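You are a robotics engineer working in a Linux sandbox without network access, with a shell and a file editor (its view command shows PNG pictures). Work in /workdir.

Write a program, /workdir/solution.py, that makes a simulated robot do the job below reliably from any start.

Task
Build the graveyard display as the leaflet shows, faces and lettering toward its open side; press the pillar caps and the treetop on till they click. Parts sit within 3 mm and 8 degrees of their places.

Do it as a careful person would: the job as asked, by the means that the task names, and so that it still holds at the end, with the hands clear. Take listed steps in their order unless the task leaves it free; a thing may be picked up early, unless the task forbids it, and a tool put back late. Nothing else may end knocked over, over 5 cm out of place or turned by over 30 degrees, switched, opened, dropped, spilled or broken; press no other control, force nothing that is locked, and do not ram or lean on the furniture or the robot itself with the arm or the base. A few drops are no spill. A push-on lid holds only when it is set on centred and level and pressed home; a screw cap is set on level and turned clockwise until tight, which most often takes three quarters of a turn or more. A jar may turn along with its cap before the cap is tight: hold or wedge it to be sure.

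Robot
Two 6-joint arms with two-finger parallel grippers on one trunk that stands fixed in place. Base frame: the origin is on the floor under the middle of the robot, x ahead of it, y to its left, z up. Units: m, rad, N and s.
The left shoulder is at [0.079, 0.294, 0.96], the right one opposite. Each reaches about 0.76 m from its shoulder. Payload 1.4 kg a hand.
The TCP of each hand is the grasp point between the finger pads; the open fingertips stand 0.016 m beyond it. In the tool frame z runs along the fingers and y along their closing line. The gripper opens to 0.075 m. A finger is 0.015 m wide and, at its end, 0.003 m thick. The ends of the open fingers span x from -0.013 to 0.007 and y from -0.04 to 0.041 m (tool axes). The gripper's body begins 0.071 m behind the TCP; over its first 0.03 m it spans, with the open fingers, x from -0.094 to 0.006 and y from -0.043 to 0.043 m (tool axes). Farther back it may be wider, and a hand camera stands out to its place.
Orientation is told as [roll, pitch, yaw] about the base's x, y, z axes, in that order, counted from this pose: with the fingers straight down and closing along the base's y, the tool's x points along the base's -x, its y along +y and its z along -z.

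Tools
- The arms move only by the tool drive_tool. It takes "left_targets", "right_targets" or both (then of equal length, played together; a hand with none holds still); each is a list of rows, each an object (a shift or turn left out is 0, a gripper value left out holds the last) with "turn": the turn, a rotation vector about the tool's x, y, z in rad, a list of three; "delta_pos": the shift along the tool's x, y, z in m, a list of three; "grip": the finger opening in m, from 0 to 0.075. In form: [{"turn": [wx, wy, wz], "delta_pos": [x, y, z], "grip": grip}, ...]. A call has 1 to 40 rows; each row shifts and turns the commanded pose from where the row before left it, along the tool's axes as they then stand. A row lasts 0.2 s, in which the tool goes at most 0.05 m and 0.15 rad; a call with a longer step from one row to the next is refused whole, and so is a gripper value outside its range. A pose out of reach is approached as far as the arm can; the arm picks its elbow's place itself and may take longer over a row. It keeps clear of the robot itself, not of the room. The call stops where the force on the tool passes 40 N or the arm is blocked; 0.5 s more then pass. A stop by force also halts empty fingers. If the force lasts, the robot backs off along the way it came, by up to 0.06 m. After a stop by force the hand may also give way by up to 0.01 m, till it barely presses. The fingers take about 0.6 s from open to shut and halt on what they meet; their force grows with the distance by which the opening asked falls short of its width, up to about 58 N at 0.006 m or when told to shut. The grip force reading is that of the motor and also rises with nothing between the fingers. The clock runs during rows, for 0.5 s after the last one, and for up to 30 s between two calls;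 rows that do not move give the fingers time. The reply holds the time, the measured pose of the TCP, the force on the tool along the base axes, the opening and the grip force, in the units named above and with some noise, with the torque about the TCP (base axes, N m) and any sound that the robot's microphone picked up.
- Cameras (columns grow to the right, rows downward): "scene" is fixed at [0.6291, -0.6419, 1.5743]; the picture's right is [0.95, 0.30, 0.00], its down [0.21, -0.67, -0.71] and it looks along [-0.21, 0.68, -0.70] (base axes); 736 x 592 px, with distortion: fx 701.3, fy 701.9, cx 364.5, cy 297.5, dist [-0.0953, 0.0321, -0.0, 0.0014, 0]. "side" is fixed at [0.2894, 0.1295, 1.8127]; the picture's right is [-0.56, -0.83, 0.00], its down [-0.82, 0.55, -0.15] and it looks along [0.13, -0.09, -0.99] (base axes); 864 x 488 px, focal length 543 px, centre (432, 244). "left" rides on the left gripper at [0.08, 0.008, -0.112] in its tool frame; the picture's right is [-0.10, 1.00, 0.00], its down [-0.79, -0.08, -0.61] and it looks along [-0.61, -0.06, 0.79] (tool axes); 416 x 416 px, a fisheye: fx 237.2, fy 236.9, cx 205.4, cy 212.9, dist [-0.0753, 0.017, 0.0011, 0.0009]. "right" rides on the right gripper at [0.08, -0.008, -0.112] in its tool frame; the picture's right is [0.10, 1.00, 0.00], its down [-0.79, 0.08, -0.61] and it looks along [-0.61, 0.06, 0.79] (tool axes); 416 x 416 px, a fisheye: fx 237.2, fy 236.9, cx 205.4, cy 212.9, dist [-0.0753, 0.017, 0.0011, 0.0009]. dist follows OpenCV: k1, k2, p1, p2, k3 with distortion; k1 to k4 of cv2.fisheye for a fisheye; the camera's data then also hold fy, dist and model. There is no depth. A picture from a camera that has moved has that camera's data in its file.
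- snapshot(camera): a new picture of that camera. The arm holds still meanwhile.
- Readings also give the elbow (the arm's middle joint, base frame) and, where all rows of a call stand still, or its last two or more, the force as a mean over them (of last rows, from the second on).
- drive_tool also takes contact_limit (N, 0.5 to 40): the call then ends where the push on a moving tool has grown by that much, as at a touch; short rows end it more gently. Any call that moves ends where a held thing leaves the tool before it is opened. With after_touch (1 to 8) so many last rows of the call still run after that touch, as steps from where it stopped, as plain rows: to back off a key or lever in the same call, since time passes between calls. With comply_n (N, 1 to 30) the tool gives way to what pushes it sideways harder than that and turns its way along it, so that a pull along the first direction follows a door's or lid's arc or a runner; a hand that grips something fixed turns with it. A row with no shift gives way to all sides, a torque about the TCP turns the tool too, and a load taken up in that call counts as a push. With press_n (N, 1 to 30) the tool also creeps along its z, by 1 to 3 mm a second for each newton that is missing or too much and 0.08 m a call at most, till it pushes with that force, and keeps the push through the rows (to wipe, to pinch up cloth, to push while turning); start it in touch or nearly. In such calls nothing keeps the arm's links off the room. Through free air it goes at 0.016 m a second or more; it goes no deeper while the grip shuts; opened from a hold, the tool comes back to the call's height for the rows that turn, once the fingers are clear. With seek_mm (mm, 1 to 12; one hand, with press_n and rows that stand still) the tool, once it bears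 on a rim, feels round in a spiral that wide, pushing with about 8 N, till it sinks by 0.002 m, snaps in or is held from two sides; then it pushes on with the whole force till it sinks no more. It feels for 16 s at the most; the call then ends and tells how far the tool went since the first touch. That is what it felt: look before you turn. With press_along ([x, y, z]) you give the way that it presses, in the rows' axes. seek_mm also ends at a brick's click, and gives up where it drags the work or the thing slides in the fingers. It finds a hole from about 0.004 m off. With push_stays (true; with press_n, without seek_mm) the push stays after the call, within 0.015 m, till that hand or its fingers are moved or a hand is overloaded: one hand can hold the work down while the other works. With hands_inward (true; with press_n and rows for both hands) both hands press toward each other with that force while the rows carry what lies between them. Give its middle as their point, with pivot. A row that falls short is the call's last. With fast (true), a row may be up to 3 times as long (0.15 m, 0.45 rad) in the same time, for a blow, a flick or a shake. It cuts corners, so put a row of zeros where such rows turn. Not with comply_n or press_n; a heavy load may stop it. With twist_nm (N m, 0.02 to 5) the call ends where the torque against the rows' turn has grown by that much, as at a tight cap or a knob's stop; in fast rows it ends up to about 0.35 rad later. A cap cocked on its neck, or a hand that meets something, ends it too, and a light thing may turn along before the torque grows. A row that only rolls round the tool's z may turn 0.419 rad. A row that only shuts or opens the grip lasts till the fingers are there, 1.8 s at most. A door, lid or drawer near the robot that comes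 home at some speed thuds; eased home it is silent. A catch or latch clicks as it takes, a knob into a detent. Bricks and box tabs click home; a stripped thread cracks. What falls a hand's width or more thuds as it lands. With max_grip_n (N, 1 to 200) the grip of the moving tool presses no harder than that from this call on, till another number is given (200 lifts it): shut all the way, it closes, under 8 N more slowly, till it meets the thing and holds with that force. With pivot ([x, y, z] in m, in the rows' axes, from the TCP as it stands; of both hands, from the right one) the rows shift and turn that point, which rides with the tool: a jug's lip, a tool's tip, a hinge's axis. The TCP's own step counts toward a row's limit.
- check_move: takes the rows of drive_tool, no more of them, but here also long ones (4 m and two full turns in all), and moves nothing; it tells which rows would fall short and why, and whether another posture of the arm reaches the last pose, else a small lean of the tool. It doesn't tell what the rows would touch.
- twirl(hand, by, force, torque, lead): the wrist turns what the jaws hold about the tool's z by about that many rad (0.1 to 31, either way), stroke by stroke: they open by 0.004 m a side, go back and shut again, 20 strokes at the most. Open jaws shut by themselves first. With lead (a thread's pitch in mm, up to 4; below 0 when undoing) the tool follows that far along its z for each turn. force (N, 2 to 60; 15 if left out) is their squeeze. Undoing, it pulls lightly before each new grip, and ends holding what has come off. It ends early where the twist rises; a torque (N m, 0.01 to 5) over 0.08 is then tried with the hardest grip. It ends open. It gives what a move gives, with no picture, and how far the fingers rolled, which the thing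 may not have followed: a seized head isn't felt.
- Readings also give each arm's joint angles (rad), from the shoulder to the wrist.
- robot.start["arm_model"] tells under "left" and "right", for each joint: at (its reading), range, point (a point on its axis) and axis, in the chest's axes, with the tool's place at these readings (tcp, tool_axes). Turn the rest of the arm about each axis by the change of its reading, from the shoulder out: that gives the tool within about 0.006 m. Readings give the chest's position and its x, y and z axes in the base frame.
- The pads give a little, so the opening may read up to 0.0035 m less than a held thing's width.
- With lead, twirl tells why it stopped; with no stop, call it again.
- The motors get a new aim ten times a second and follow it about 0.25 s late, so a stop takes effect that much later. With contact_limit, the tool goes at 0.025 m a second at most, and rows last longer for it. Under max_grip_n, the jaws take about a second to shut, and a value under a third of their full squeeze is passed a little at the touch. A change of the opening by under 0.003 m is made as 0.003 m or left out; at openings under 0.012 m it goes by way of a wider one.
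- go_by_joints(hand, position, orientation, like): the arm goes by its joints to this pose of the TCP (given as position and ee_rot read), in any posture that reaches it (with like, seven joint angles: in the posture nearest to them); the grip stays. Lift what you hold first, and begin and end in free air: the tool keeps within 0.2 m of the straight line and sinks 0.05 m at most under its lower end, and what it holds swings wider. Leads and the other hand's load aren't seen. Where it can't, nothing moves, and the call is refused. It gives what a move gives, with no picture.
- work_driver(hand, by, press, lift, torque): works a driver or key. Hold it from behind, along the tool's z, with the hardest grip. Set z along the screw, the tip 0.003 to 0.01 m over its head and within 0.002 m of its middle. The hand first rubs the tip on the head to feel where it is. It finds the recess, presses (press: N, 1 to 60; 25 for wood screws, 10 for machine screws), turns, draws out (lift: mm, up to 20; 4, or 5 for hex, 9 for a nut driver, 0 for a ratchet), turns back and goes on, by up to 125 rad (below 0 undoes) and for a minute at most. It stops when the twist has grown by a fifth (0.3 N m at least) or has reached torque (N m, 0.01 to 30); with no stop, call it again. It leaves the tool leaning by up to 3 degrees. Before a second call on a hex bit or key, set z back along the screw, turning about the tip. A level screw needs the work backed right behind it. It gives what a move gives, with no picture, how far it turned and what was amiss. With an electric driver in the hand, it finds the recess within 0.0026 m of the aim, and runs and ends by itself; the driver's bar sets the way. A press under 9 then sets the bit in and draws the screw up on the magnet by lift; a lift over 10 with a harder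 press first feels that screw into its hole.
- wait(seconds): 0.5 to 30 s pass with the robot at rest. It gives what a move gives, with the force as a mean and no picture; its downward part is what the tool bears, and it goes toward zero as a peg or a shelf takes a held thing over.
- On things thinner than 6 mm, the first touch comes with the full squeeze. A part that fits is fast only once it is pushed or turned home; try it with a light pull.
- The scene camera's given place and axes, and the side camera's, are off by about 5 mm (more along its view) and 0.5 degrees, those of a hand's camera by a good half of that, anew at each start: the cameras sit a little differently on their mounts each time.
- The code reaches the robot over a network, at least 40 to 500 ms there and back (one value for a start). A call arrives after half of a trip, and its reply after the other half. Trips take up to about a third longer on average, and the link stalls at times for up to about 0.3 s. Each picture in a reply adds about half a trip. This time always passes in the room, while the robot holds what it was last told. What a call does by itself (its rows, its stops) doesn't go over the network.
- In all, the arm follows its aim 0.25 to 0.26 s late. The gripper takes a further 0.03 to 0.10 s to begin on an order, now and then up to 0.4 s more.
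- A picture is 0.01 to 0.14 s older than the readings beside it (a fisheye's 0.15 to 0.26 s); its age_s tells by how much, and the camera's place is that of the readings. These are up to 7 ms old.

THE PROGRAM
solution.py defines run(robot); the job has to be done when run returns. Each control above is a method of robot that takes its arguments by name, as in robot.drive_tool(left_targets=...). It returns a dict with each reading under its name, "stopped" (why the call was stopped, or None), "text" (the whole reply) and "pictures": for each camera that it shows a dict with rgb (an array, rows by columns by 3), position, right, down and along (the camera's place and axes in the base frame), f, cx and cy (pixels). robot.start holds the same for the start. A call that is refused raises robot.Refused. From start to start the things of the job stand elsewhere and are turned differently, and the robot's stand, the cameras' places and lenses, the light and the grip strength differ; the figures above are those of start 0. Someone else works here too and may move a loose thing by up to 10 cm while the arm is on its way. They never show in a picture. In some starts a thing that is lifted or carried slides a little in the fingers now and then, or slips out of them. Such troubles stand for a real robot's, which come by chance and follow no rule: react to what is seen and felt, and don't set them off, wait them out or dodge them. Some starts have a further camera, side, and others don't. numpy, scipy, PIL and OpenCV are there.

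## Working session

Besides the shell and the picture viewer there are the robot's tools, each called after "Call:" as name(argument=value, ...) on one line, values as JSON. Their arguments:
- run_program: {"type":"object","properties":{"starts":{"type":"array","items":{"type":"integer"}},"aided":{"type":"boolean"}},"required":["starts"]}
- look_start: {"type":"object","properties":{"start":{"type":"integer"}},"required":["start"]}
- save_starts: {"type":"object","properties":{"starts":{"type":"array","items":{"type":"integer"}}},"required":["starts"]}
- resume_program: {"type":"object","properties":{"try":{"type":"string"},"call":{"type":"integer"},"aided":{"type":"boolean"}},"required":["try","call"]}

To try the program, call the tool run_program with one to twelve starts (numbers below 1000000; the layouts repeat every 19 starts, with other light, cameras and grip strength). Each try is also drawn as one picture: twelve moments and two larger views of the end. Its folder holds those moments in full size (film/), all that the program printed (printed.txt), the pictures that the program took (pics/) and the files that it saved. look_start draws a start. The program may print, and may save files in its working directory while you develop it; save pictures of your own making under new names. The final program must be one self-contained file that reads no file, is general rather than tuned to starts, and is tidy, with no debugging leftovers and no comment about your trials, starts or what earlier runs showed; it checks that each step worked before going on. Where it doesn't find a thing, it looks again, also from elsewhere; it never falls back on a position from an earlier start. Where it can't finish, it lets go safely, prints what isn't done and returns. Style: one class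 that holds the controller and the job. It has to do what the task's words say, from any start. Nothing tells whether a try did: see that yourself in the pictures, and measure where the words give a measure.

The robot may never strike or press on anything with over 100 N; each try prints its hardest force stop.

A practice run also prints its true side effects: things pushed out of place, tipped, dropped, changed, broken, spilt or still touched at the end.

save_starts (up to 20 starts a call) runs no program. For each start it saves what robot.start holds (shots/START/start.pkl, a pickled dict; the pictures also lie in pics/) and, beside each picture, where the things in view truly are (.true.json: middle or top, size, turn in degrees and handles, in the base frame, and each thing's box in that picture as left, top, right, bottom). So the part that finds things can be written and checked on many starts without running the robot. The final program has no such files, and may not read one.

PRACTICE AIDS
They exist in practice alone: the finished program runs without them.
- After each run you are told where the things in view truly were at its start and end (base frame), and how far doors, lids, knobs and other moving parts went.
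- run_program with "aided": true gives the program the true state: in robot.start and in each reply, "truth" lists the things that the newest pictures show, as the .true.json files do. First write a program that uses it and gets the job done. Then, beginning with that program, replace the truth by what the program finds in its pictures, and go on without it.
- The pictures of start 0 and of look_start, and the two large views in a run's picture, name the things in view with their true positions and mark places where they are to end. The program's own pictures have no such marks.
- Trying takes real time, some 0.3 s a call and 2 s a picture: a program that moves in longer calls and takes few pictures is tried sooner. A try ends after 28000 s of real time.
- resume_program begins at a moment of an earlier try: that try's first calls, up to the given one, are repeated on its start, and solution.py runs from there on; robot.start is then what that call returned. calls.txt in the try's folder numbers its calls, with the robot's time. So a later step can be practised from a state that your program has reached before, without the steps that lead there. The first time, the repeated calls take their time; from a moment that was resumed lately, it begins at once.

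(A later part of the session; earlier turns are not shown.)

```bash
cd /workdir; cat src/h_handle.py
```

```text
    # ------------------------------------------------------------ handling

    def travel(self, arm, tool, gap=None, rest=0):
        """Bring the tool to a pose by a clear route, setting the fingers on the way."""
        goal = solve_arm(arm.side, inverse(arm.root.place) @ tool)[0]
        for strictness in (0.75, 0.6, 0.45, 0.3):
            postures = self.route(arm, goal, arm.gap if gap is None else gap, strictness)
            if postures is not None:
                break
        else:
            raise RuntimeError("no clear route")
        path, before = [], arm.angles
        for posture in postures[1:]:
            q = posture - arm.flaws[6:12]
            q = posture - flaw_table(arm.side, q, np.sign(q - before)) @ arm.flaws
            rows = int(np.max(np.abs(q - before) / [0.05, 0.06, 0.07, 0.1, 0.1, 0.1])) + 2
            path += [before + (q - before) * (0.5 - 0.5 * np.cos(np.pi * k / rows)) for k in range(1, rows + 1)]
            before = q
        arm.parked = False
        self.follow(arm, path, rest, **({} if gap is None else {"grip": gap}))
        if norm(self.where(arm)[:3, 3] - tool[:3, 3]) > 0.025:
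            raise RuntimeError("the arm did not get through")

    def park(self, arm):
        if not arm.parked:
            self.travel(arm, pose((0.28, 0.45 * arm.side, 0.98), hand_turn(0, 15 * DEG)))
            arm.parked = True

    def retreat(self, arm):
        """Draw the hand up out of whatever stands on the table."""
        if not arm.held and self.where(arm)[2, 3] < TABLE + 0.08:
            self.glide(arm, self.where(arm) @ pose(-Z * 0.025), 3)
        rise = TABLE + 0.11 + 0.03 * bool(arm.held) - self.where(arm)[2, 3]
        tools = np.array([shifted(self.where(arm), Z * share * rise) for share in (1, 0.75, 0.5, 0.25)])
        fitting = np.isfinite(self.strain(arm, tools)[1])
        if rise > 0.005 and fitting.any():
            self.glide(arm, tools[fitting.argmax()], 5)

    def check_room(self, arm, tool, gap, without):
        """Make sure that the arm can take this pose as things are known to stand now."""
        postures, strain = self.strain(arm, tool[None])
        if not np.isfinite(strain[0]) or self.room_for(arm, postures, gap, self.obstacles(without))[0] < -1.5 * MM:
            raise RuntimeError("there is no room for the hand")

    def widest(self, thing, move):
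        """The widest useful opening with which the fingers get to a thing."""
        postures = self.strain(move.arm, self.stance(thing) @ move.grasp @ np.array([pose(-Z * back) for back in (0, 0.015, 0.03)]))[0]
        obstacles = self.obstacles([thing])
        room = self.room_for(move.arm, postures, move.opening, obstacles).min()
        for extra in (10 * MM, 6 * MM, 3 * MM):
            if self.room_for(move.arm, postures, move.opening + extra, obstacles).min() > min(room - 0.2 * MM, (OPENING + extra) / 2):
                return min(move.opening + extra, WIDE)
        return move.opening

    def approach(self, arm, tool):
        """Bring the tool to a pose along its fingers, anew if it lands beside it. Tells whether it got there."""
        trim, back = np.zeros(3), -STAND_OFF * tool[:3, 2]
        for allowed in (2 * MM, 2.5 * MM, 3.2 * MM, 4.5 * MM):
            self.land(arm, shifted(tool, -trim), apply(tool, FINGERTIPS), back)
            error = (self.where(arm) - tool)[:3, 3]
            self.note("landed", difference(self.where(arm), tool), arm)
            if norm(error) < allowed:
                return True
            if norm(error) > 7 * MM:
                break
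            trim += 0.4 * error
        self.glide(arm, shifted(tool, back), 4)
        return False

    def reach(self, thing, move):
        """Bring the fingers to a thing, after a last look at it."""
        arm, gap = move.arm, move.opening and self.widest(thing, move)
        self.park(self.other(arm))
        self.travel(arm, self.stance(thing) @ move.grasp @ pose(-Z * STAND_OFF), gap or None, 3)
        if not gap:
            self.set_grip(arm, 0, max_grip_n=200)
            if arm.gap > 1.5 * MM:
                self.set_grip(arm, 30 * MM)
                raise RuntimeError("the fingers have shut on something")
        view = self.snapshot(arm)
        if thing is self.plinth or thing.parent is self.plinth:
            self.need_plinth(view)
        if thing is not self.plinth:
            self.loosen(thing, (0.5, 0.5, 0, 2 * (thing.parent is self.rack), 0, 1))
            self.find_again(view, thing, (6, 6, 2, 3, 3, 10))
        self.notice_gaps(view)
        tool = self.stance(thing) @ move.grasp
        self.check_room(arm, tool, gap, [thing, None if gap else self.seated.get("trunk")])
        if not self.approach(arm, tool):
            self.shake(thing)
            raise RuntimeError(f"the fingers do not get to the {thing.kind.name}")

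    def shake(self, thing):
        """Allow that the fingers have pushed a thing aside or askew."""
        self.loosen(thing, (3, 3, 0, 0, 0, 3) if thing is self.plinth else (3, 3, 0.5, 5, 5, 6))

    def pinch(self, thing, move):
        arm = move.arm
        self.reach(thing, move)
        if thing.kind.name != "fence":
            self.set_grip(arm, 0, max_grip_n=12 if move.leaning else 200)
        elif move.leaning and abs(move.grasp[1, 2]) > np.sin(SLOT_LEAN):
            self.pinch_softly(arm, move.opening)
        else:
            if move.width > 10 * MM:
                self.glide(arm, self.where(arm) @ pose(Z * 3 * MM), 2, 1, free=False)
            self.set_grip(arm, 0, max_grip_n=200)
        self.note("grip", arm, move)
        excess = (12 if move.leaning and thing.kind.name != "trunk" else 4) * MM
        if arm.squeeze < 3 or not max(move.width - 4.5 * MM, 1.2 * MM) < arm.gap < move.width + excess:
            self.release(arm, move.opening)
            self.shake(thing)
            raise RuntimeError(f"the fingers did not get the {thing.kind.name}")

    def pinch_softly(self, arm, opening):
        """Shut the fingers on a slanting panel just so far that they will still hold it once it lies flat between them."""
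        for _ in range(4):
            self.set_grip(arm, SOFT_PINCH, max_grip_n=200)
            self.note("soft", arm.gap * 1e3, arm.squeeze)
            if arm.squeeze < HARD_SQUEEZE:
                return
            self.set_grip(arm, opening)
        self.set_grip(arm, 0)

    def take(self, thing, move):
        """Pinch a thing as the move says and lift it. A slanting pinch stays light until the thing is out of its slot."""
        arm = move.arm
        self.pinch(thing, move)
        start, across = self.where(arm), (self.stance(thing) @ move.held)[:3, 1]
        self.unseat(thing)
        self.attach(thing, arm)
        held = thing.place @ move.held
        middle = apply(held, move.spot)
        thing.place = shifted(turned_about(thing.place, middle, least_turn(held[:3, 1], Y)), -Y * middle[1])
        settled = thing.slot.start + np.array([1, 3, 5])
        self.covariance[settled] = self.covariance[:, settled] = 0
        arm.held, arm.pinch, thing.setbacks = thing, middle * [1, 0, 1], 0
        askew = 5 if move.leaning and thing.kind.name != "fence" else 0.7
        self.loosen(thing, (1.5, 0.25, 2.5, askew, 4, askew) if move.leaning else (0.3, 0.25, 0.3, 0.7, 1, 0.7), arm.pinch)
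        if move.leaning:
            if thing.kind.name != "fence":
                self.glide(arm, shifted(start, Z * 16 * MM), 5, 1, free=False)
            self.draw_out(arm, start, across * (across @ start[:3, 2]) * (thing.kind.name == "fence"), move.width)
        self.glide(arm, shifted(start, Z * move.lift), 5, 3)
        self.track_held(self.snapshot(arm))

    def draw_out(self, arm, start, slant, width):
        """Pull ever harder on a thing that a slanting pinch may jam in its slot, until it is free. Then hold it fast.

        Part way out, the pull is eased and the hand lets the thing lean into line with the fingers, so that it does not spring."""
        aim, force, level = start, 2.5, 0
        for _ in range(32):
            risen = (self.where(arm) - start)[2, 3]
            if risen > (13 if arm.gap < width + 0.5 * MM else 28) * MM or force > 12:
                break
            if risen > level + 4.5 * MM and arm.gap > width:
                aim, force, level = shifted(start, -0.035 * slant * (1 - 0.14 / max(norm(slant), 0.14))), 2, risen
            self.press(arm, self.readings_for(arm, shifted(aim, Z * risen)), force * (Z + 0.5 * slant * (force > 2)),
                       apply(self.where(arm), arm.pinch))
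            self.note("pull", force, arm.gap * 1e3, arm.squeeze, difference(self.where(arm), start) / UNITS)
            force += 0.7
        self.send(arm, [arm.command] * 5, grip=0, max_grip_n=200)

    def release(self, arm, gap):
        """Let go and draw the hand back along its fingers."""
        if arm.held:
            self.attach(arm.held, None)
            arm.held = None
        if gap:
            self.set_grip(arm, gap)
        self.glide(arm, self.where(arm) @ pose(-Z * STAND_OFF), 4, 3)

    def track_held(self, view):
        """Find how the held thing lies in the fingers now. A panel that is held by its faces stays in the plane of the pads."""
        arm, thing = view.arm, view.arm.held
        if arm.gap < 1.2 * MM:
            self.drop(arm)
        by_faces = thing.kind.name == "fence" and arm.gap < 10 * MM
        play = np.where(IN_PLANE | (not by_faces), 1, 0.15)
        self.loosen(thing, play * (0.15, 0.03, 0.15, 0.1, 0.3, 0.1), arm.pinch)
        if self.screened(view, thing):
            return
        if by_faces:
            self.find_swing(view)
        for slack in ((1, 0.1, 3, 0.5, 4, 0.5), (4, 0.5, 5, 3, 20, 3)):
            if self.track(view, thing, play * slack, arm.pinch):
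                return
        raise RuntimeError(f"the {thing.kind.name} is not held as it should be")

    def find_swing(self, view):
        """Find by how much a held panel has turned in the pinch. Seen edge-on, it shows too little for one fit to follow."""
        arm, thing, angles, known = view.arm, view.arm.held, np.arange(-40, 41, 4), self.covariance.copy()
        self.loosen(thing, (1.5, 0.1, 1.5, 0.3, 3, 0.3), arm.pinch)
        firmness, self.covariance = np.linalg.inv(self.foresee(arm.camera, thing)[1]), known
        starts = [inverse(arm.camera.place) @ turned_about(thing.place, arm.pinch, Y * angle * DEG) for angle in angles]
        bodies = [Record(shape=thing.shape, place=start, prior=(start, firmness), roughness=lambda place: model_spread(thing, place))
                  for start in starts]
        box = pixel_box(view.lens, np.vstack([apply(start, thing.shape.frame) for start in starts]), 6)
        backdrop, usable = self.backdrop(view, box, [thing]), view.usable[box[1]:box[3], box[0]:box[2]]
        misfits = np.array([np.log1p(match(view, [body] + backdrop, box, [1, 1, 0.5, 0, 0]).misfit[usable] / 6).sum() for body in bodies])
        best = np.argmin(misfits + np.where(angles, 30 + np.abs(angles), 0))
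        self.note("swing", angles[np.argmin(misfits)], angles[best], float(misfits[angles == 0][0] - misfits.min()))
        if angles[best]:
            thing.place = nudged(thing.place, difference(arm.camera.place @ bodies[best].place, thing.place) * IN_PLANE)
            slide = 0.5 + 0.06 * abs(angles[best])
            self.loosen(thing, (slide, 0.03, slide, 0.1, 2, 0.1), arm.pinch)

    def put_down(self, thing, move):
        """Set the held thing on the table."""
        arm = move.arm
        goal = move.tool @ inverse(move.held)
        self.travel(arm, shifted(goal, Z * 0.03) @ inverse(thing.place), rest=3)
        view = self.snapshot(arm)
        self.loosen(thing, (0.15, 0.03, 0.15, 0.1, 0.3, 0.1), arm.pinch)
        self.track(view, thing, (1, 0.1, 3, 0.5, 4, 0.5), arm.pinch)
        self.glide(arm, shifted(goal, -Z * 0.5 * MM) @ inverse(thing.place), 6, 1, free=False)
        self.release(arm, move.width + OPENING)
        if lean_of(thing.place) < (thing.kind.rights + 8) * DEG:
            middle = apply(thing.place, thing.shape.middle)
            upright = turn(least_turn(thing.place[:3, 2], Z)) @ thing.place[:3, :3]
            self.reset(thing, None, resting(thing.shape, upright, *middle[:2]), (2, 2, 0.1, 0.1, 0.1, 3))
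        else:
            self.loosen(thing, (1.5, 1.5, 1, 3, 3, 4))
        self.find_again(self.snapshot(arm), thing, (6, 6, 1, 5, 5, 10))

    def seat_pose(self, seat):
        """Where a seat truly is, given how the parts that carry it stand."""
        place = self.where(getattr(self, seat.base)) @ seat.place
        tops = [apply(self.where(self.seated[name]), (0, 0, 0.06)) for name in seat.on if name in self.seated]
        if tops and len(tops) == len(seat.on):
            place[:2, 3] = np.mean(tops, 0)[:2]
        if len(tops) == 2:
            place[:3, :3] = rot_z(np.arctan2(*(tops[1] - tops[0])[1::-1]))
        return place

    def need_plinth(self, view):
        """Track the plinth in a view and tell whether it shows there. If it has been moved, all plans are void."""
        before = self.where(self.plinth)
        seen = self.watch_plinth(view)
        if self.plinth.lost or norm(self.where(self.plinth)[:3, 3] - before[:3, 3]) > 0.012:
            raise RuntimeError("the plinth is not where it was")
        return seen

    def sight_seat(self, arm, seat, first):
        """Look at the held thing and at what is to carry it. The first look must show the place; a later one may be too low."""
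        view = self.snapshot(arm)
        seen = self.need_plinth(view) if seat.base == "plinth" else self.track(view, getattr(self, seat.base), np.zeros(6))
        self.track_held(view)
        for name in seat.on:
            self.loosen(self.seated[name], (0.1, 0.1, 0, 0.15, 0.15, 0.3))
            if self.track(view, self.seated[name], (0.3, 0.3, 0.3, 1, 1, 2)):
                seen = True
            else:
                self.doubtful |= self.in_plain_sight(view, self.seated[name])
        if not seen and seat.base == "plinth" and (first or self.overlooks_plinth(view)):
            self.doubtful = True
            raise RuntimeError(f"the {seat.name}'s place is not in sight")

    def likely_gap(self, thing, seat, misses):
        """The shift from the seat that is most likely to fit, given the tool poses that did not."""
        base = getattr(self, seat.base)
        slope = both(self.where(base)[:3, :3]) @ self.relate(base, thing)[1]
        spread = (slope @ self.covariance @ slope.T)[:2, :2]
        grid = np.stack(np.meshgrid(*[np.arange(-24, 25) * 0.25 * MM] * 2), -1)
        belief = 0
        for share, wider in ((0.7, spread + np.eye(2) * (0.35 * MM) ** 2), (0.3, 6 * spread + np.eye(2) * (0.8 * MM) ** 2)):
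            belief += share / np.sqrt(np.linalg.det(wider)) * np.exp(-0.5 * np.sum(grid @ np.linalg.inv(wider) * grid, -1))
        middle, ruled_out = self.seat_pose(seat)[:2, 3], (0.5 + 0.03 * len(misses)) * MM
        for miss in misses:
            tried = (self.where(base) @ miss @ thing.place)[:2, 3] - middle
            belief *= 1 - 0.6 * np.exp(-0.5 * np.sum((grid - tried) ** 2, -1) / ruled_out ** 2)
        return np.r_[grid.reshape(-1, 2)[blurred(belief, 2.5).argmax()], 0]

    def insert(self, thing, seat, move):
        """Lower the held thing into its seat. Where it meets the rim, lift it and try again."""
        arm, base = move.arm, getattr(self, seat.base)
        spin = pose(rotation=self.seat_pose(seat)[:3, :3].T @ (move.tool @ inverse(move.held))[:3, :3])

        def tool(height, aside=np.zeros(3)):
            return shifted(self.seat_pose(seat) @ spin, aside + Z * height) @ inverse(thing.place)

        def offset():
            return self.where(thing)[:3, 3] - self.seat_pose(seat)[:3, 3]

        def lower(height, rows, rest=1):
            self.glide(arm, shifted(aim, Z * (height - offset()[2] + (self.where(arm) - aim)[2, 3])), rows, rest, free=False)

        def sink():
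            """Go down by stages for as long as the thing follows and does not just slide or turn in the fingers."""
            while True:
                before = offset()[2]
                lower(max(before - 13 * MM, -4 * MM), 4, 2)
                if not 2 * MM < offset()[2] < before - 9 * MM:
                    self.track_held(self.snapshot(arm))
                    if not 2 * MM < offset()[2] < before - 5 * MM or lean_of(self.where(thing)) > 5 * DEG:
                        break
            if len(seat.on) == 2 and 2.5 * MM < offset()[2] < 16 * MM:
                self.note("down", offset(), aside, seat, arm)
                self.click(arm, arm.pinch, apply(self.where(arm), arm.pinch), 14)
                self.track_held(self.snapshot(arm))
            self.note("down", offset(), aside, seat, arm)
            if seat.clicks and offset()[2] < -2 * MM:
                self.doubtful = True
                raise RuntimeError(f"the {seat.name} has met nothing to carry it")
            return (offset()[2] < 5 * MM or seat.clicks) and norm(offset()[:2]) < 5 * MM and lean_of(self.where(thing)) < 12 * DEG

        rim = seat.depth
        sighting_height = TABLE + LOW_VIEW + 8 * MM - (tool(0) @ arm.camera.place)[2, 3]
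        self.travel(arm, tool(max(rim + HOVER, sighting_height)), rest=3)
        self.sight_seat(arm, seat, True)
        self.check_room(arm, tool(0), move.width, [thing])
        trim, gain, misses = np.zeros(3), 0.8, []
        for attempt in range(18):
            looking = attempt % 6 == 0
            height = rim + (7 if looking else 0.5) * MM
            aside = self.likely_gap(thing, seat, misses)
            aim = tool(height, aside - trim)
            self.land(arm, aim, self.seat_pose(seat)[:3, 3] + Z * height, Z * 12 * MM, 3 if looking else 1)
            error = (offset() - aside - Z * height) * [1, 1, looking]
            self.note("hover", offset(), aside, seat, arm)
            trim, gain = trim + gain * error, max(0.3, gain / (1 + gain))
            if looking:
                self.sight_seat(arm, seat, False)
            elif norm(error) < 1.8 * MM:
                misses.append(self.relate(base, arm)[0])
                lower(max(rim - 7 * MM, -2 * MM), 4)
                misses.append(self.relate(base, arm)[0])
                self.note("try", offset(), aside, seat, arm)
                if seat.kind.name == "cap":
                    thing.fast = offset()[2] < rim - 1.5 * MM and self.click(arm, thing.place[:3, 3], self.where(thing)[:3, 3])
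                    if thing.fast:
                        return
                elif offset()[2] < rim - 3 * MM:
                    if sink():
                        return
                    lower(rim + 3 * MM, 3)
                    self.check_room(arm, tool(0), move.width, [thing])
                elif len(misses) <= 2:
                    touching = self.relate(base, thing)[0]
                    touching[2, 3] += rim - 0.7 * MM - offset()[2]
                    self.fuse([sighting(base, thing, touching, np.diag([0, 0, (0.7 * MM) ** -2, 0, 0, 0]))])
        self.glide(arm, tool(rim + HOVER), 3)
        thing.setbacks, self.doubtful = thing.setbacks + 1, self.doubtful or bool(seat.on)
        raise RuntimeError(f"the {thing.kind.name} does not go in")

    def click(self, arm, tip, over, hardest=34):
        """Press down ever harder with a point of the tool, keeping it over a point, for as long as something resists.

        Tells whether something clicked."""
        start = shifted(self.where(arm), (over - apply(self.where(arm), tip)) * [1, 1, 0])
        point, trim, heard = apply(start, tip), np.zeros(3), self.clicks
        for force in range(6, hardest + 1, 4):
            drift = apply(self.where(arm), tip) - point
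            if norm(drift) > (8 + 0.2 * force) * MM:
                break
            trim -= 0.6 * drift * [1, 1, 0]
            reply = self.press(arm, self.readings_for(arm, shifted(start, trim + drift * Z)), -Z * force, point)
            self.note("press", force, (apply(self.where(arm), tip) - point) / MM, arm.force, reply["stopped"], self.clicks - heard)
            if self.clicks > heard or reply["stopped"]:
                break
        self.press(arm, arm.angles, np.zeros(3), point)
        return self.clicks > heard

    def place(self, thing, seat, move):
        """Put the held thing into a seat, let go and see how it stands."""
        arm, base = move.arm, getattr(self, seat.base)
        self.insert(thing, seat, move)
        self.release(arm, move.width + OPENING)
        loose = seat.clicks and not thing.fast
        place = inverse(self.where(base)) @ pose(self.seat_pose(seat)[:3, 3] + Z * 3 * MM * loose, rot_z(yaw_of(thing.place)))
        self.reset(thing, base, place, (0.7, 0.7, 2, 2, 2, 3) if loose else (0.3, 0.3, 0.3, 1, 1, 2))
        view = self.snapshot(arm)
        self.watch_plinth(view)
        expected, known = thing.place, self.covariance.copy()
        if not (self.track(view, thing, (3, 3, 5, 6, 6, 6)) and self.sits(thing, seat)):
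            thing.place, self.covariance, self.doubtful = expected, known, True
        self.note("placed", thing, seat, not self.doubtful)
        if seat.base == "plinth":
            self.seated[seat.name] = thing

    def sits(self, thing, seat):
        """Whether a part is in its seat; one that is yet to be pressed on may still stand higher."""
        place, goal = self.where(thing), self.seat_pose(seat)
        step = (place[:3, 3] - goal[:3, 3]) / MM
        spin = wrap(yaw_of(place) - yaw_of(goal), 2 * np.pi / thing.kind.turns)
        if seat.clicks:
            return thing.fast or norm(step[:2]) < 3 and step[2] < 7
        return (thing.faced and norm(step[:2]) < 2.8 and -4 < step[2] < 2.5 and lean_of(place) < 7 * DEG
                and (thing.kind.turns == ROUND or abs(spin) < (5 if thing.kind.name in ("doll", "ghost") else 10) * DEG))

    def carry(self, things, goals=None, seat=None):
        """Make the next move toward bringing one of the things to a goal pose, or out of the way."""
        self.busy = things[0]
        move = self.plan(things, goals, seat)
        if not move and self.busy.failures and self.busy.parent not in self.arms:
            move = self.make_room(things, goals, seat)
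        if not move and self.busy.parent in self.arms:
            move = self.any_way_down(self.busy)
        if not move:
            for thing in things:
                if thing.kind.name == "fence" and thing.parent is None and lean_of(thing.place) > 45 * DEG:
                    return self.rake(thing)
            raise RuntimeError(f"no way to move the {self.busy.kind.name}")
        thing = self.busy = move.thing
        self.note("plan", thing, seat.name if seat else "aside " + thing.kind.name, move)
        self.park(self.other(move.arm))
        if not move.arm.held:
            self.take(thing, move)
            slip = difference(inverse(thing.place), move.held)
            if norm(slip[:3]) > 6 * MM or norm(slip[3:]) > 8 * DEG:
                return
        if move.seat:
            self.place(thing, move.seat, move)
        else:
            self.put_down(thing, move)

    def rake(self, thing):
        """Slide a lying fence that the fingers cannot pinch where it is, and look for it anew."""
        self.busy, move = thing, self.raking(thing)
        if not move:
            raise RuntimeError("the fence is out of reach")
        self.note("rake", move.arm.name, move.cost, move.shift * 1e3, apply(move.grasp, FINGERTIPS) * 1e3)
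        self.reach(thing, move)
        arm, start = move.arm, shifted(self.where(thing) @ move.grasp, -Z * 8 * MM)
        self.glide(arm, start, 3, 1, free=False)
        self.note("raked", difference(self.where(arm), start) / UNITS, arm.force)
        self.glide(arm, shifted(start, move.shift), 10, 1, free=False)
        self.note("raked", difference(self.where(arm), start) / UNITS, arm.force)
        thing.place = shifted(thing.place, move.shift)
        self.glide(arm, shifted(self.where(arm), Z * 20 * MM - 0.1 * move.shift), 3)
        self.lose(thing)
        self.retreat(arm)

    def press_treetop(self, seat):
        """Press the treetop on with the shut fingers in its fork, holding the trunk upright."""
        tree = self.busy = self.seated[seat.name]
        options, obstacles = [], self.obstacles([tree, self.seated["trunk"]])
        for arm in self.arms:
            tools = self.where(tree) @ FORK_PRESSES
            postures, strain = self.strain(arm, np.array([tools, tools @ pose(-Z * STAND_OFF)]))
            costs = strain.max(0) + np.where(self.room_for(arm, postures[0], 0, obstacles) > 2 * MM, 0, np.inf)
            costs += 0.4 * (np.arange(len(tools)) > 1) + self.chance.exponential(0.3 * tree.failures, len(tools))
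            options += [Record(arm=arm, grasp=grasp, opening=0, cost=cost) for grasp, cost in zip(FORK_PRESSES, costs)]
        move = min(options, key=lambda move: move.cost)
        if not np.isfinite(move.cost):
            raise RuntimeError("the treetop is out of reach")
        self.note("fork", move.arm.name, move.cost)
        self.reach(tree, move)
        home = pose((self.where(self.plinth) @ seat.place)[:3, 3], rot_z(yaw_of(self.where(tree))))
        tree.fast |= self.click(move.arm, FINGERTIPS, apply(home, FORK), 10 if tree.fast else 34)
        self.release(move.arm, 0)
        self.reset(tree, self.plinth, inverse(self.where(self.plinth)) @ home, (1.5, 1.5, 0.5 if tree.fast else 2.5, 2, 2, 3))
        view = self.snapshot(move.arm)
        self.watch_plinth(view)
        if not self.track(view, tree, (6, 6, 2, 6, 6, 8)) and not tree.fast:
            self.lose(tree)
        self.note("placed", tree, seat, tree.fast)
        if not self.done(seat):
            self.doubtful = True
            raise RuntimeError("the treetop is not on yet")
```

```bash
cd /workdir; cat src/b_things.py; cat src/d_grasps.py
```

```text
PEGS = np.array([(-38, -2), (-36, -42), (6, -46), (42, -6)])


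def plinth_shape():
    pockets = [block(i * 68, j * 68, 18.8, 18.8, 4, 18) for i in (-1, 1) for j in (-1, 1)]
    pockets += [block(4, 38, 31, 10.8, 4, 18), block(42, 38, 13, 8.8, 4, 18), block(4, 4, 25.2, 33.2, 4, 18),
                lathe([(8.5, 4), (8.5, 18)], -36, 36)]
    return model([solid(block(0, 0, 168, 168, 0, 16), "grass", [solid(pocket, "bare") for pocket in pockets]),
                  solid(block(0, -74, 84.3, 13.3, 15, 16.3), "label"), solid(block(0, -74, 77, 5.5, 15, 16.35), "text")]
                 + [solid(lathe([(2.7, 15), (2.7, 25.2), (2, 27)], x, y, 12), "peg") for x, y in PEGS])


def pillar_shape():
    grooves = [solid(block(s * 10.1, 0, 10, 5.2, 11.8, 70), "groove") for s in (-1, 1)]
    grooves += [solid(block(0, s * 10.1, 5.2, 10, 11.8, 70), "groove") for s in (-1, 1)]
    return model([solid(block(0, 0, 18, 18, 0, 10.6), "stone"),
                  solid(block(0, 0, 17.7, 17.7, 9.6, 57.2), "stone", grooves),
                  solid(lathe([(4.3, 56), (4.3, 61.3), (1.9, 64.3)], sides=10), "stone")])


def cap_shape():
    return model([solid(lathe([(11.5, 0), (11.7, 5), (11.3, 7.4), (3, 8.8)], sides=16), "stone",
                        [solid(lathe([(4.2, -3), (4.2, 7)], sides=10), "groove")]),
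                  solid(egg((0, 0, 16), (6.65, 6.65, 6.5)), "stone")])


def headstone_shape():
    outline = [(15 * np.cos(a), 39.7 + 14.9 * np.sin(a)) for a in np.linspace(0, np.pi, 9)] + [(15, 0), (-15, 0)]
    return model([solid([(x, y, z) for x, z in outline for y in (-5, 5)], "stone"),
                  solid(block(0, -5, 21, 0.2, 37.3, 44.4), "writing")])


def cross_shape():
    return model([solid(block(0, 0, 12, 8, 0, 57.5), "stone"), solid(block(0, 0, 28, 8, 37, 46), "stone")])


def trunk_shape():
    return model([solid(lathe([(7.6, 0), (7.6, 13.6), (6, 61.4)], sides=14), "bark"),
                  solid(lathe([(2.8, 60), (2.8, 68.3), (0.8, 71)], sides=10), "bark")])


def treetop_shape():
    boughs = [[(-3.7, 1.2, 13.5), (-9.6, 7.8, 28.4), (-9.8, 10.3, 33.9), (-16.3, 12, 47.2)],
              [(5.9, 4.1, 16.9), (11.4, 6.1, 26.4), (15.5, 6.4, 35.1), (20.3, 10.3, 42.7)],
              [(0.6, -3.9, 15.7), (1.4, -9.7, 23.1), (-1.4, -12.9, 33.5), (0.5, -19.4, 41.5)]]
    twigs = [[(-10.5, 5.4, 25.8), (-17.3, 2.4, 28.9), (-21.9, 1, 35.7)], [(-10, 9, 32.6), (-4.8, 10.2, 38.4), (0.7, 12, 47.8)],
             [(14.8, 5, 31.9), (11.5, 0, 39.9), (11.4, -3.3, 47.8)], [(-1.5, -11.9, 35), (-3.7, -8.6, 39), (-7.1, -5, 48.4)],
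             [(0.1, -9.5, 24.7), (8.7, -15.7, 28.7), (12.5, -19, 35.3)]]
    solids = [solid(lathe([(8.2, 0), (8.5, 3.5), (8.4, 12.3), (3.6, 20.6)], sides=14), "bark",
                    [solid(lathe([(3.8, -3), (3.8, 10)], sides=10), "soil")])]
    for lines, radii in ((boughs, (3.2, 2.7, 1.95, 0.95)), (twigs, (1.6, 1.2, 0.55))):
        solids += [solid(limb(line[i], line[i + 1], radii[i], radii[i + 1], 6), "bark")
                   for line in lines for i in range(len(line) - 1)]
    return model(solids)


def mound_shape():
    moss = np.array(lathe([(1, 20.5), (1, 24), (0.71, 26.5)], sides=12)) * (12, 16.1, 1)
    return model([solid(block(0, 0, 23.8, 32, 0, 21.5), "soil"), solid(moss, "moss")])


def pumpkin_shape(paint, radii, height, top):
    profile = zip(radii, np.array([0, 0.13, 0.36, 0.6, 0.85, 1]) * height)
    return model([solid(lathe(profile, sides=14), paint),
                  solid(lathe([(2.6, height - 2), (1.6, top)], sides=6), "stalk")])


def ghost_shape():
    sheet = solid(lathe([(11.8, 0), (9.7, 27), (8.8, 33), (6.5, 37), (3.5, 39)], sides=16), "white")
    eyes = [solid(egg((s * 3.85, -8.3, 28.9), (1.7, 1.2, 2.2), 6), "ink") for s in (-1, 1)]
    return model([sheet, solid(egg((0, -9.5, 21.9), (1.8, 1.2, 2.5), 6), "ink")] + eyes)


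def doll_shape():
    solids = [solid(lathe([(11, 0), (11.5, 3), (10.4, 11), (7.3, 20.5)], sides=14), "dress"),
              solid(egg((0, -0.2, 32.1), (10.5, 10.5, 10.5)), "white"),
              solid(egg((0, 0, 0), (13.3, 12.8, 9.1)) @ rot_x(-0.75).T + (0, 4.5, 35.9), "hair"),
              solid(lathe([(10.5, 21), (9.5, 24)], sides=10), "white"),
              solid(egg((0, -10.6, 32.9), (1.5, 1, 1.3), 6), "hair")]
    for s in (-1, 1):
        solids += [solid(limb((s * 9.6, -1.4, 17.7), (s * 10.5, -7.4, 9.4), 2.3, 2.3, 6), "white"),
                   solid(limb((s * 5.8, -6, 4.2), (s * 7.9, -16, 3.9), 3.1, 3.1, 6), "white"),
                   solid(egg((s * 8, -17, 4.6), (3.1, 2.6, 4.6), 6), "ink"),
                   solid(egg((s * 3.9, -9, 35.3), (1.3, 1, 1.3), 6), "ink")]
    return model(solids)


def fence_shape():
    solids = [solid(block(s * 59.7, 0, 5.6, 3.6, 0, 44), "iron") for s in (-1, 1)]
    solids += [solid(block(0, 0, 123, 4, low, high), "iron") for low, high in ((4, 8), (30, 33.3))]
    for x in np.arange(-5, 6) * 9.83:
        solids += [solid(block(x, 0, 1.9, 1.9, 4, 39.2), "iron"),
                   solid(block(x, 0, 3.9, 1.9, 39, 39.2) + [(x, 0, 44)], "iron")]
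    return model(solids)


def rack_shape():
    slots = [solid(block(0, k * 38.2, 128, 5.6, 4, 30), "bare") for k in (-1, 0, 1)]
    return model([solid(block(0, 0, 142.6, 107.4, 0, 14.6), "wood", slots)])


def stand_shape():
    slots = [block(-51.9, 0, 31.4, 11, 4, 30), block(7.5, 0, 14, 9, 4, 30), lathe([(8.7, 4), (8.7, 30)], 61.8, 0, 14)]
    return model([solid(block(0, 0, 156, 40, 0, 13), "wood", [solid(slot, "bare") for slot in slots])])


def leaflet_shape(x=0.0, y=0.0):
    """A leaning card on its easel, from the middle of its foot."""
    card = [(x + i * 210, y + j + 99 * k, 280 * k) for i in (-1, 1) for j in (0, 3) for k in (0, 1)]
    return model([solid(card, "paper"), solid(block(x, y + 68, 420, 130, 0, 3) + card[1::2], "other")])


def bench_shape():
    """The table, the wall and the other kit, from the middle of the fence rack."""
    return model([solid(block(500, -2, 1250, 500, -30, 0), "table"), solid(block(500, 455, 2400, 400, -100, 900), "other"),
                  solid(block(533.5, -102.5, 47, 195, 0, 14), "wood"), solid(block(533, -125, 22, 130, 14, 32), "other"),
                  solid(lathe([(4, 14), (4, 95)], 533, -18, 6), "wood"), solid(egg((533, -18, 106), (19, 19, 23), 8), "other"),
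                  solid(block(840, -95, 520, 270, 0, 35), "other"), solid(block(840, -40, 400, 110, 0, 90), "other")]
                 + leaflet_shape(740, 110).solids)


def hand_shape(side, gap):
    """The two fingers and their slides, in the tool's frame."""
    def section(z, outer, far, inner):
        return [(x, y, z) for x in (6.3, far) for y in (inner, outer)]

    def slab(x0, x1, y0, y1, z0, z1):
        return [(x, y, z) for x in (x0, x1) for y in (y0, y1) for z in (z0, z1)]

    def finger(points, s):
        return solid([(x, side * s * (gap / MM / 2 + y), z) for x, y, z in points], "hand")

    solids = []
    knuckle = section(-4.3, 5.3, -20.9, 0.6)
    for s, upper in ((1, section(-51.3, 24, -59.5, 3.2) + section(-70.7, 24.5, -75.5, 4.2)),
                     (-1, section(-55.1, 25.8, -62.6, 3.4) + section(-62.7, 25.3, -68.9, 3.8))):
        solids += [finger(section(15.5, 2.75, -4.8, 0.4) + section(9.3, 4.5, -10.9, 0.5) + knuckle, s),
                   finger(knuckle + upper, s)]
    return model(solids + [finger(slab(7, -12, -34.6, 5, -64.5, -70.7), 1), finger(slab(7, -12, -34.6, -6, -70.7, -78), 1),
                           finger(slab(-80, 0, 4, 24.5, -70.7, -66.7), 1)])


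PALM = model([solid(block(-40, 0, 96, 92, -99, -73), "hand"), solid(lathe([(33, -95), (33, -170)], -44, 0, 12), "hand")])


BEAM = model([solid(block(60, 0, 270, 900, 815, 900), "hand"), solid(lathe([(45, 900), (45, 1900)], 10, 0, 8), "hand")])
BENCH = bench_shape()
FURNITURE = model(bench_shape().solids[1:])
OPEN_TABLE = model([solid(block(700, 0, 1000, 2000, 710, 740), "table")])
TABLE = 0.74
ROUND = 24
X, Y, Z = np.eye(3)


def make_kind(name, shape, turns, pinches=(), rests=(), rights=0, bulk=None, rough=0.2, vivid=1.0, face=(), tips=()):
    """turns: in how many yaws it looks the same. pinches: middle, yaw of the closing line (None for any) and width.

    rests: what points up when it lies on the table. rights: from what lean, in degrees, it falls upright.
    rough: by how many mm the model is off. vivid: how well its paints stand out from the table.
    face: marks that tell its front, as dark spots, plain spots beside them, their normal and their contrast.
    tips: pinches at its very top, for the pads' lower edges when the arm is stretched out level."""
    rests = [np.array(up) / norm(up) for up in (Z, *rests)]
    return Record(name=name, shape=shape, turns=turns, pinches=pinches, rights=rights, bulk=bulk or shape, grasps=None,
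                  rough=rough * MM, vivid=vivid, face=face, tips=tips, rests=rests, usual=rests[name == "treetop"],
                  points=skin(bulk or shape, 0.006),
                  dots=dotted(shape, 240 if shape.radius < 0.06 else 900))


def upright_pinches(heights, yaw, width):
    return [((0, 0, z), yaw, width) for z in heights]


KINDS = {kind.name: kind for kind in [
    make_kind("plinth", plinth_shape(), 1, [((*(a + b) / 2, 24), np.arctan2(*(b - a)[::-1]) / DEG, norm(b - a) + 5.4)
                                            for a, b in zip(PEGS, PEGS[1:])], rough=0.08),
    make_kind("rack", rack_shape(), 2), make_kind("stand", stand_shape(), 1), make_kind("leaflet", leaflet_shape(), 1),
    make_kind("yellow pumpkin", pumpkin_shape("yellow", (7.5, 9.8, 11.3, 11.2, 9.2, 5), 18.3, 23.6), ROUND,
              upright_pinches([8], None, 23), [X, (1, 0, -1)], 20, rough=0.4),
    make_kind("orange pumpkin", pumpkin_shape("orange", (8, 12.3, 14.7, 14.6, 12, 5), 23.5, 28.8), ROUND,
              upright_pinches([11], None, 30), [X, (1, 0, -1)], 20, rough=0.4),
    make_kind("mound", mound_shape(), 2, upright_pinches([10, 19.5], 0, 24) + upright_pinches([10, 19.5], 90, 32),
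              [X, Y, -Z], 20, rough=0.3),
    make_kind("cross", cross_shape(), 2, upright_pinches([26, 41, 51], 90, 8) + upright_pinches([26, 53], 0, 12)
              + [((0, y, 41.5), 0, 28) for y in (0, -3, 3)], [Y], tips=[((0, 0, 53.5), 0, 12), ((0, 0, 53.5), 90, 8)]),
    make_kind("headstone", headstone_shape(), 1, upright_pinches([28, 42], 90, 10) + upright_pinches([22], 0, 30)
              + [((0, y, 34), 0, 30) for y in (0, -3, 3)],
              [X, -X, Y, -Y], face=[([(x, -5, z) for x in np.arange(-9, 10, 1.5) for z in (38.5, 41, 43.5)],
                                     [(x, -5, z) for x in np.arange(-8, 9, 2) for z in (21, 24, 47.5)], -Y, 0.16)]),
    make_kind("doll", doll_shape(), 1, upright_pinches([15.5], None, 22), [X, -X, -Y, (0, 1, 0.2)],
              bulk=model([solid(lathe([(11.5, 0), (11.5, 20), (10, 38), (5, 45)], sides=16), "dress"),
                          solid(block(0, -10, 21, 16, 0, 7), "white")]), rough=0.5, vivid=0.5),
    make_kind("ghost", ghost_shape(), 1, upright_pinches([12, 20], None, 22), [X, -X, Y, -Y], rough=0.4,
              face=[([(x, y, z)], [(0.9 * x, 0.9 * y, z + 4.5), (x, y, z - 4.5), (x - 3.8, y + 1, z), (x + 3.8, y + 1, z)],
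                     np.array([x, y, 2]) / norm([x, y, 2]), 0.6)
                    for x, y, z in ((-3.85, -8.9, 28.9), (3.85, -8.9, 28.9), (0, -10.3, 21.9))]),
    make_kind("trunk", trunk_shape(), ROUND, upright_pinches([26, 40, 54], None, 14), [X],
              tips=[((0, 0, 57.5), None, 12.3), ((0, 0, 65.7), None, 5.6)]),
    make_kind("pillar", pillar_shape(), 4, upright_pinches([24, 37, 49], 0, 18), [X],
              tips=[((0, 0, 53.5), 0, 18), ((0, 0, 53.5), 45, 25)]),
    make_kind("fence", fence_shape(), 2, [((x, 0, 39), 90, 4) for x in (0, -30, 30)], [Y],
              bulk=model([solid(block(0, 0, 125, 4, 0, 44), "iron")]), rough=0.12),
    make_kind("cap", cap_shape(), ROUND, upright_pinches([7], None, 23.4), [X, (0.9, 0, -0.42)], 30),
    make_kind("treetop", treetop_shape(), 1, upright_pinches([6], None, 17),
              [(-0.06, -0.99, 0.1), (0.89, 0.44, 0.1), (-0.8, 0.6, 0.1)], rough=0.4)]}


def make_seat(name, kind, x, y, z, depth, yaw=0, on=(), base="plinth"):
    """A place for a part on a base: how deep the part goes in, and the seats whose parts carry it."""
    return Record(name=name, kind=KINDS[kind], place=pose(np.array([x, y, z]) * MM, rot_z(yaw * DEG)),
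                  depth=depth * MM, on=on, base=base, clicks=kind in ("cap", "treetop"))


CORNERS = {"back left": (-68, 68), "back right": (68, 68), "front left": (-68, -68), "front right": (68, -68)}
SEATS = [make_seat(kind, kind, x, y, z, 12 if z == 4 else 11) for kind, x, y, z in (
    ("yellow pumpkin", -36, -42, 16), ("orange pumpkin", 42, -6, 16), ("mound", 4, 4, 4), ("cross", 42, 38, 4),
    ("headstone", 4, 38, 4), ("doll", 6, -46, 16), ("ghost", -38, -2, 16), ("trunk", -36, 36, 4))]
SEATS += [make_seat(corner + " pillar", "pillar", x, y, 4, 12) for corner, (x, y) in CORNERS.items()]
SEATS += [make_seat("back fence", "fence", 0, 68, 16, 45.5, 0, ("back left pillar", "back right pillar")),
          make_seat("left fence", "fence", -68, 0, 16, 45.5, 90, ("front left pillar", "back left pillar")),
          make_seat("right fence", "fence", 68, 0, 16, 45.5, 90, ("front right pillar", "back right pillar"))]
SEATS += [make_seat(corner + " cap", "cap", x, y, 61.5, 7.2, 0, (corner + " pillar",)) for corner, (x, y) in CORNERS.items()]
SEATS += [make_seat("treetop", "treetop", -36, 36, 65.4, 9.6, 0, ("trunk",))]

SLOTS = [make_seat(f"slot {k + 2}", "fence", 0, k * 38.2, 4, 10.6, base="rack") for k in (-1, 0, 1)]
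SLOTS += [make_seat(kind + " slot", kind, x, 0, 4, 9, base="stand") for kind, x in (("headstone", -51.9), ("cross", 7.5), ("trunk", 61.8))]

SEAT_DOUBT = np.array([1, 1, 1.5, 2.5, 2.5, 4])
FENCE_DOUBT = np.array([0.3, 0.3, 3, 0.5, 0.5, 0.3])
RACK_PLAY = np.array([1.5, 0.5, 0, 2, 0, 0.2])
STAND_ON_BENCH = pose((0.3885, 0.003, 0))
LANDMARKS = dotted(model([solid(block(215, -85, 680, 330, -1, 0), "table"), BENCH.solids[2]] + KINDS["rack"].shape.solids
                         + moved(KINDS["stand"].shape.solids, STAND_ON_BENCH)), 2400)
LEAFLET_FOOT = dotted(model([solid([(i * 210, j + 35 * k, 99 * k) for i in (-1, 1) for j in (0, 1) for k in (0, 1)], "paper")]), 1500)
# ---------------------------------------------------------------- room for the arm

def row_of_balls(start, end, radius, count):
    return np.c_[np.linspace(start, end, count), np.full(count, radius)] * MM


def finger_balls(fine):
    """Balls (x, y, z, radius) that cover the finger on the tool's +y side when the hand is shut."""
    tip, stem = hand_shape(1, 0).solids[:2]
    groups = [(skin(model([tip]), 0.0035 if fine else 0.01), 0), (skin(model([stem]), 0.009 if fine else 0.02), 1.5 * MM)]
    return np.vstack([np.c_[points, np.full(len(points), radius)] for points, radius in groups]
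                     + [row_of_balls((-70, y, -67), (-96, y, -67), 6, 4) for y in (8, 20)])


FINGER_BALLS = {fine: finger_balls(fine) for fine in (False, True)}
PALM_BALLS = np.vstack([row_of_balls((-2, y, -81), (-88, y, -81), 12, 6) for y in (-34, -12, 12, 34)]
                       + [row_of_balls((-44, 0, -100), (-44, 0, -175), 32, 4), row_of_balls((-82, 0, -98), (0, 0, 0), 18, 1)])
LINK_BALLS = [(1, row_of_balls((0, 0, 130), (0, 0, 264), 42, 4)), (2, row_of_balls((-55, 0, 30), (-60, 0, 245), 38, 7)),
              (3, row_of_balls((0, 0, 40), (-62, 0, 68), 43, 2))]
WRIST_SWAY = np.float32(7 * MM)


def hand_balls(sides, gap, fine):
    """Balls that cover the hand, with the camera as it sits on the given sides, in the tool's frame."""
    finger = FINGER_BALLS[fine] + [0, gap / 2, 0, 0]
    cameras = [row_of_balls((-10, 0, -112), (75, 8 * side, -121), 8, 9) for side in sides]
    cameras += [row_of_balls((88.5, 9 * side, -123), (0, 0, 0), 17, 1) for side in sides]
    return np.vstack([finger, finger * [1, -1, 1, 1], PALM_BALLS] + cameras)


def lowest_of_hand(tools, gaps):
    """Roughly, the height of the hand's lowest point in each of many poses."""
    ups, fingers = tools[:, 2], np.array([(6.3, 2.7, 15.5), (-4.8, 2.7, 15.5), (-20.9, 5.3, -4.3), (-100, 22, -63)]) * MM
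    heights = ups[:, ::2] @ fingers[:, ::2].T - np.abs(ups[:, 1:2]) * (fingers[:, 1] + gaps[:, None] / 2)
    return ups[:, 3] + np.minimum(heights.min(1), ups[:, :3] @ (0.0885, 0, -0.123) - 0.02)


def carried(places, balls):
    """The middles of the balls for each of many poses, as x, y and z tables."""
    rows = np.moveaxis(places[:, :3], 1, 0).astype(np.float32)
    return rows @ np.c_[balls[:, :3], np.ones(len(balls))].T.astype(np.float32)


def make_obstacle(shape, place, margin=0.0):
    solids = moved(shape.solids, place)
    lows, highs = (np.array([pick(part.corners, 0) for part in solids]) for pick in (np.min, np.max))
    return Record(solids=solids, lows=lows, highs=highs, margin=margin)


def clearance(middles, radii, obstacles, horizon=0.02):
    """For each row of balls, the least room between them and the obstacles, up to a horizon."""
    room = np.full(middles.shape[1], horizon)
    low, high = (middles - radii).min(2), (middles + radii).max(2)
    for obstacle in obstacles:
        reach = horizon + obstacle.margin
        start, end = obstacle.lows.min(0)[:, None] - reach, obstacle.highs.max(0)[:, None] + reach
        rows = np.flatnonzero(np.all((high > start) & (low < end), 0))
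        if not len(rows):
            continue
        near = middles[:, rows]
        row, ball = np.nonzero(np.all((near + radii > start[..., None]) & (near - radii < end[..., None]), 0))
        points = near[:, row, ball]
        gaps = np.full(len(row), reach)
        for part, start, end in zip(obstacle.solids, obstacle.lows, obstacle.highs):
            boxed = np.maximum(start[:, None] - points, points - end[:, None]).max(0) - radii[ball]
            close = np.flatnonzero(boxed < gaps)
            outside = (part.normals @ points[:, close] - part.offsets[:, None]).max(0) - radii[ball[close]]
            gaps[close] = np.minimum(gaps[close], np.maximum(outside, boxed[close]))
        np.minimum.at(room, rows[row], gaps - obstacle.margin)
    return room


# ---------------------------------------------------------------- grasps

PAD_SPOTS = np.array([(-0.5, 0, 10.5), (-2, 0, 4), (0.3, 0, 13.5)]) * MM
PAD_EDGE = np.array([4.5, 0, 11]) * MM
OPENING = 9 * MM
WIDE = 75 * MM
STAND_OFF = 45 * MM
HOVER = 26 * MM
FINGERTIPS = np.array([0.75, 0, 15.5]) * MM
FORK = np.array([0, -1.5, 20.5]) * MM
FORK_PRESSES = np.array([pose(FORK, hand_turn(yaw * DEG, 15 * DEG)) @ pose(-FINGERTIPS) for yaw in (0, 180, 50, 230, 117, 297)])
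FENCE_HOLDS = np.array([pose((x, 0, 0.039), hand_turn(yaw * DEG, tilt * DEG)) @ pose(-PAD_SPOTS[0])
                        for x, yaw, tilt in product((-0.03, 0, 0.03), (0, 180), (0, 20, 40))])
PAST_TWIGS = [((0, 0, z), closing + 180 * (tilt > 0), tilt, 17)
              for z, closing, tilt in product((4, 6), range(-6, 10, 3), (-57, -54, -51, -48, -34, -31, 70, 73, 76, 79))]
FENCE_LEANS = (0, -8, 8, -14, 14, -19, 19, -23, 23, -26, 26, -30, 30)
SLOT_LEAN = 15 * DEG
SOFT_PINCH = 2.2 * MM
HARD_SQUEEZE = 42
IN_PLANE = np.array([True, False, True, False, True, False])
OVERHANG = 16.5 * MM
RAKE = 50 * MM


def pad_spots(kind):
    """Where on the pads a kind may be held. The pads' very ends would squeeze a rod out."""
    return PAD_SPOTS[:{"fence": 1, "trunk": 2}.get(kind.name, 3)]


def room_round(kind, tools, gaps, back):
    """The room that the fingers, opened so wide and drawn back so far, have beside the thing that they pinch."""
    room, own = np.zeros(len(tools)), [make_obstacle(kind.bulk, np.eye(4))]
    for gap in np.unique(gaps):
        balls, alike = hand_balls((-1, 1), gap, True), np.flatnonzero(gaps == gap)
        for rows in np.array_split(alike, 1 + len(alike) // 300):
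            room[rows] = clearance(carried(tools[rows] @ pose(-Z * back), balls), balls[:, 3], own, 0.002)
    return room


def make_grasps(kind, families):
    """A table of pinches by family and variant. Any variant of a family leaves the thing held alike.

    A family gives the hold and poses askew to it from which the thing settles into it, the width, and the spot on the pads."""
    tools, widths, spots = (np.array(column) for column in zip(*families))
    kept = room_round(kind, tools[:, 0], widths, 0) > -1.6 * MM
    tools, widths, spots = tools[kept], widths[kept], spots[kept]
    skews = np.linalg.norm(np.cross(tools[:, :, :3, 1], tools[:, :1, :3, 1]), axis=-1)
    openings = widths[:, None] + OPENING + np.round(12 * skews) * 2 * MM
    middles = tools[:, 0, :3, 3] + (tools[:, 0, :3, :3] @ spots[..., None])[..., 0]
    costs = (spots[:, 2:] > 12 * MM) + skews / (8 * DEG) + (skews / 0.36) ** 6 + (8 + 60 * skews) * np.abs(middles[:, :1])
    costs += 250 * np.abs(middles[:, 1:2]) * (kind.name != "plinth")
    if kind.name == "fence":
        hidden_post = np.abs(tools[:, :1, 0] @ CAMERA_MOUNTS[1][:, 3]) < 0.095
        costs += np.where(widths[:, None] < 10 * MM, 1.2 * hidden_post, np.where(skews < 0.01, 0, np.inf))
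    for column, back in product(range(tools.shape[1]), (0, 0.012, 0.026)):
        rows = np.flatnonzero(np.isfinite(costs[:, 0] + costs[:, column]))
        room = room_round(kind, tools[rows, column], openings[rows, column], back)
        costs[rows, column] += np.where(room > 0.3 * MM, 2 - room / MM, np.inf)
    kept = np.isfinite(costs[:, 0])
    columns = np.tile(np.arange(tools.shape[1]), kind.turns)
    spins = np.repeat([pose(rotation=rot_z(2 * np.pi * k / kind.turns)) for k in range(kind.turns)], tools.shape[1], 0)
    return Record(tools=spins @ tools[kept][:, columns], held=spins @ tools[kept, :1], openings=openings[kept][:, columns],
                  costs=costs[kept][:, columns], widths=widths[kept], spots=spots[kept], leaning=columns > 0, spins=spins)


def edge_pinches():
    """Holds for a fence that lies flat: across its height, with the lowest corner of the fingertips just over the ground."""
    for x, bearing, tilt in product((-0.04, -0.02, 0, 0.02, 0.04), (0, 180), range(-10, 51, 10)):
        attitude = rot_x(90 * DEG) @ hand_turn(bearing * DEG, tilt * DEG)
        corner = max(np.array([(6.3, 0, 15.5), (-4.8, 0, 15.5), (-10.9, 0, 9.3)]) * MM, key=attitude[1].dot)
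        yield (x, 0, 0.022), attitude, 44 * MM, corner - attitude[1] * 1.2 * MM


def grasp_table(kind):
    """The usual ways to pinch a kind."""
    if not kind.grasps:
        leans, pinches = FENCE_LEANS if kind.name == "fence" else (0,), PAST_TWIGS * (kind.name == "treetop")
        for middle, yaw, width in kind.pinches:
            yaws = np.arange(12, 372, 15) if yaw is None else np.arange(yaw, yaw + 360, 90 if kind.turns == 4 else 180)
            pinches += product([middle], yaws[yaws - yaws[0] < 360 / kind.turns], range(-180, 180, 10), [width])
        holds = [(np.multiply(middle, MM), hand_turn((closing - 90) * DEG, tilt * DEG), width * MM, spot)
                 for (middle, closing, tilt, width), spot in product(pinches, pad_spots(kind))]
        holds += edge_pinches() if kind.name == "fence" else []
        kind.grasps = make_grasps(kind, [([pose(middle, rot_x(lean * DEG) @ attitude) @ pose(-spot) for lean in leans], width, spot)
                                         for middle, attitude, width, spot in holds])
    return kind.grasps


def ledges(holder):
    """Poses of a fence that lies on a block with its top edge standing out over a side, in the block's frame."""
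    size = holder.solids[0].corners.max(0)
    for side in range(4):
        ahead, across = (size[1], size[0]) if side % 2 == 0 else (size[0], size[1])
        for along in (-0.03, 0, 0.03) if across > 0.06 else (0,):
            yield pose(rotation=rot_z(side * 90 * DEG)) @ pose((along, 0.044 - OVERHANG - ahead, size[2] + 2 * MM), rot_x(90 * DEG))


def settled_lines(kind, yaw, lines):
    """For fingers that close askew along these lines of a thing's frame: the lines along which they end up holding it."""
    bearings = np.arctan2(lines[:, 1], lines[:, 0])
    if yaw is not None:
        bearings -= wrap(bearings - yaw * DEG, np.pi / 2 if kind.turns == 4 else np.pi)
    return np.c_[np.cos(bearings), np.sin(bearings), np.zeros(len(lines))]


def with_hold(grasps, hold, width, spot):
    """The table with a hand's present hold as its first family."""
    tools, row = grasps.spins @ hold, np.zeros(len(grasps.spins))
    first = dict(tools=tools, held=tools, openings=row + width + OPENING, costs=row, widths=width, spots=spot)
    return Record(leaning=grasps.leaning, **{name: np.concatenate([[value], getattr(grasps, name)]) for name, value in first.items()})


def make_move(arm, grasps, family, variant):
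    return Record(arm=arm, width=grasps.widths[family], spot=grasps.spots[family],
                  grasp=grasps.tools[family, variant], held=grasps.held[family, variant],
                  opening=grasps.openings[family, variant], leaning=grasps.leaning[variant])


def approaches(tools, rise):
    """The tool poses, and poses on the ways to them along the fingers and from above."""
    return np.array([tools] + [way for k in (0.4, 1) for way in (tools @ pose(-Z * k * STAND_OFF), pose(Z * k * rise) @ tools)])


def resting(shape, rotation, x, y, floor=TABLE):
    """The pose of a shape that is turned so and lies on a floor with its middle over x, y."""
    middle = rotation @ shape.middle
    return pose((x - middle[0], y - middle[1], floor - (shape.corners @ rotation[2]).min()), rotation)
```

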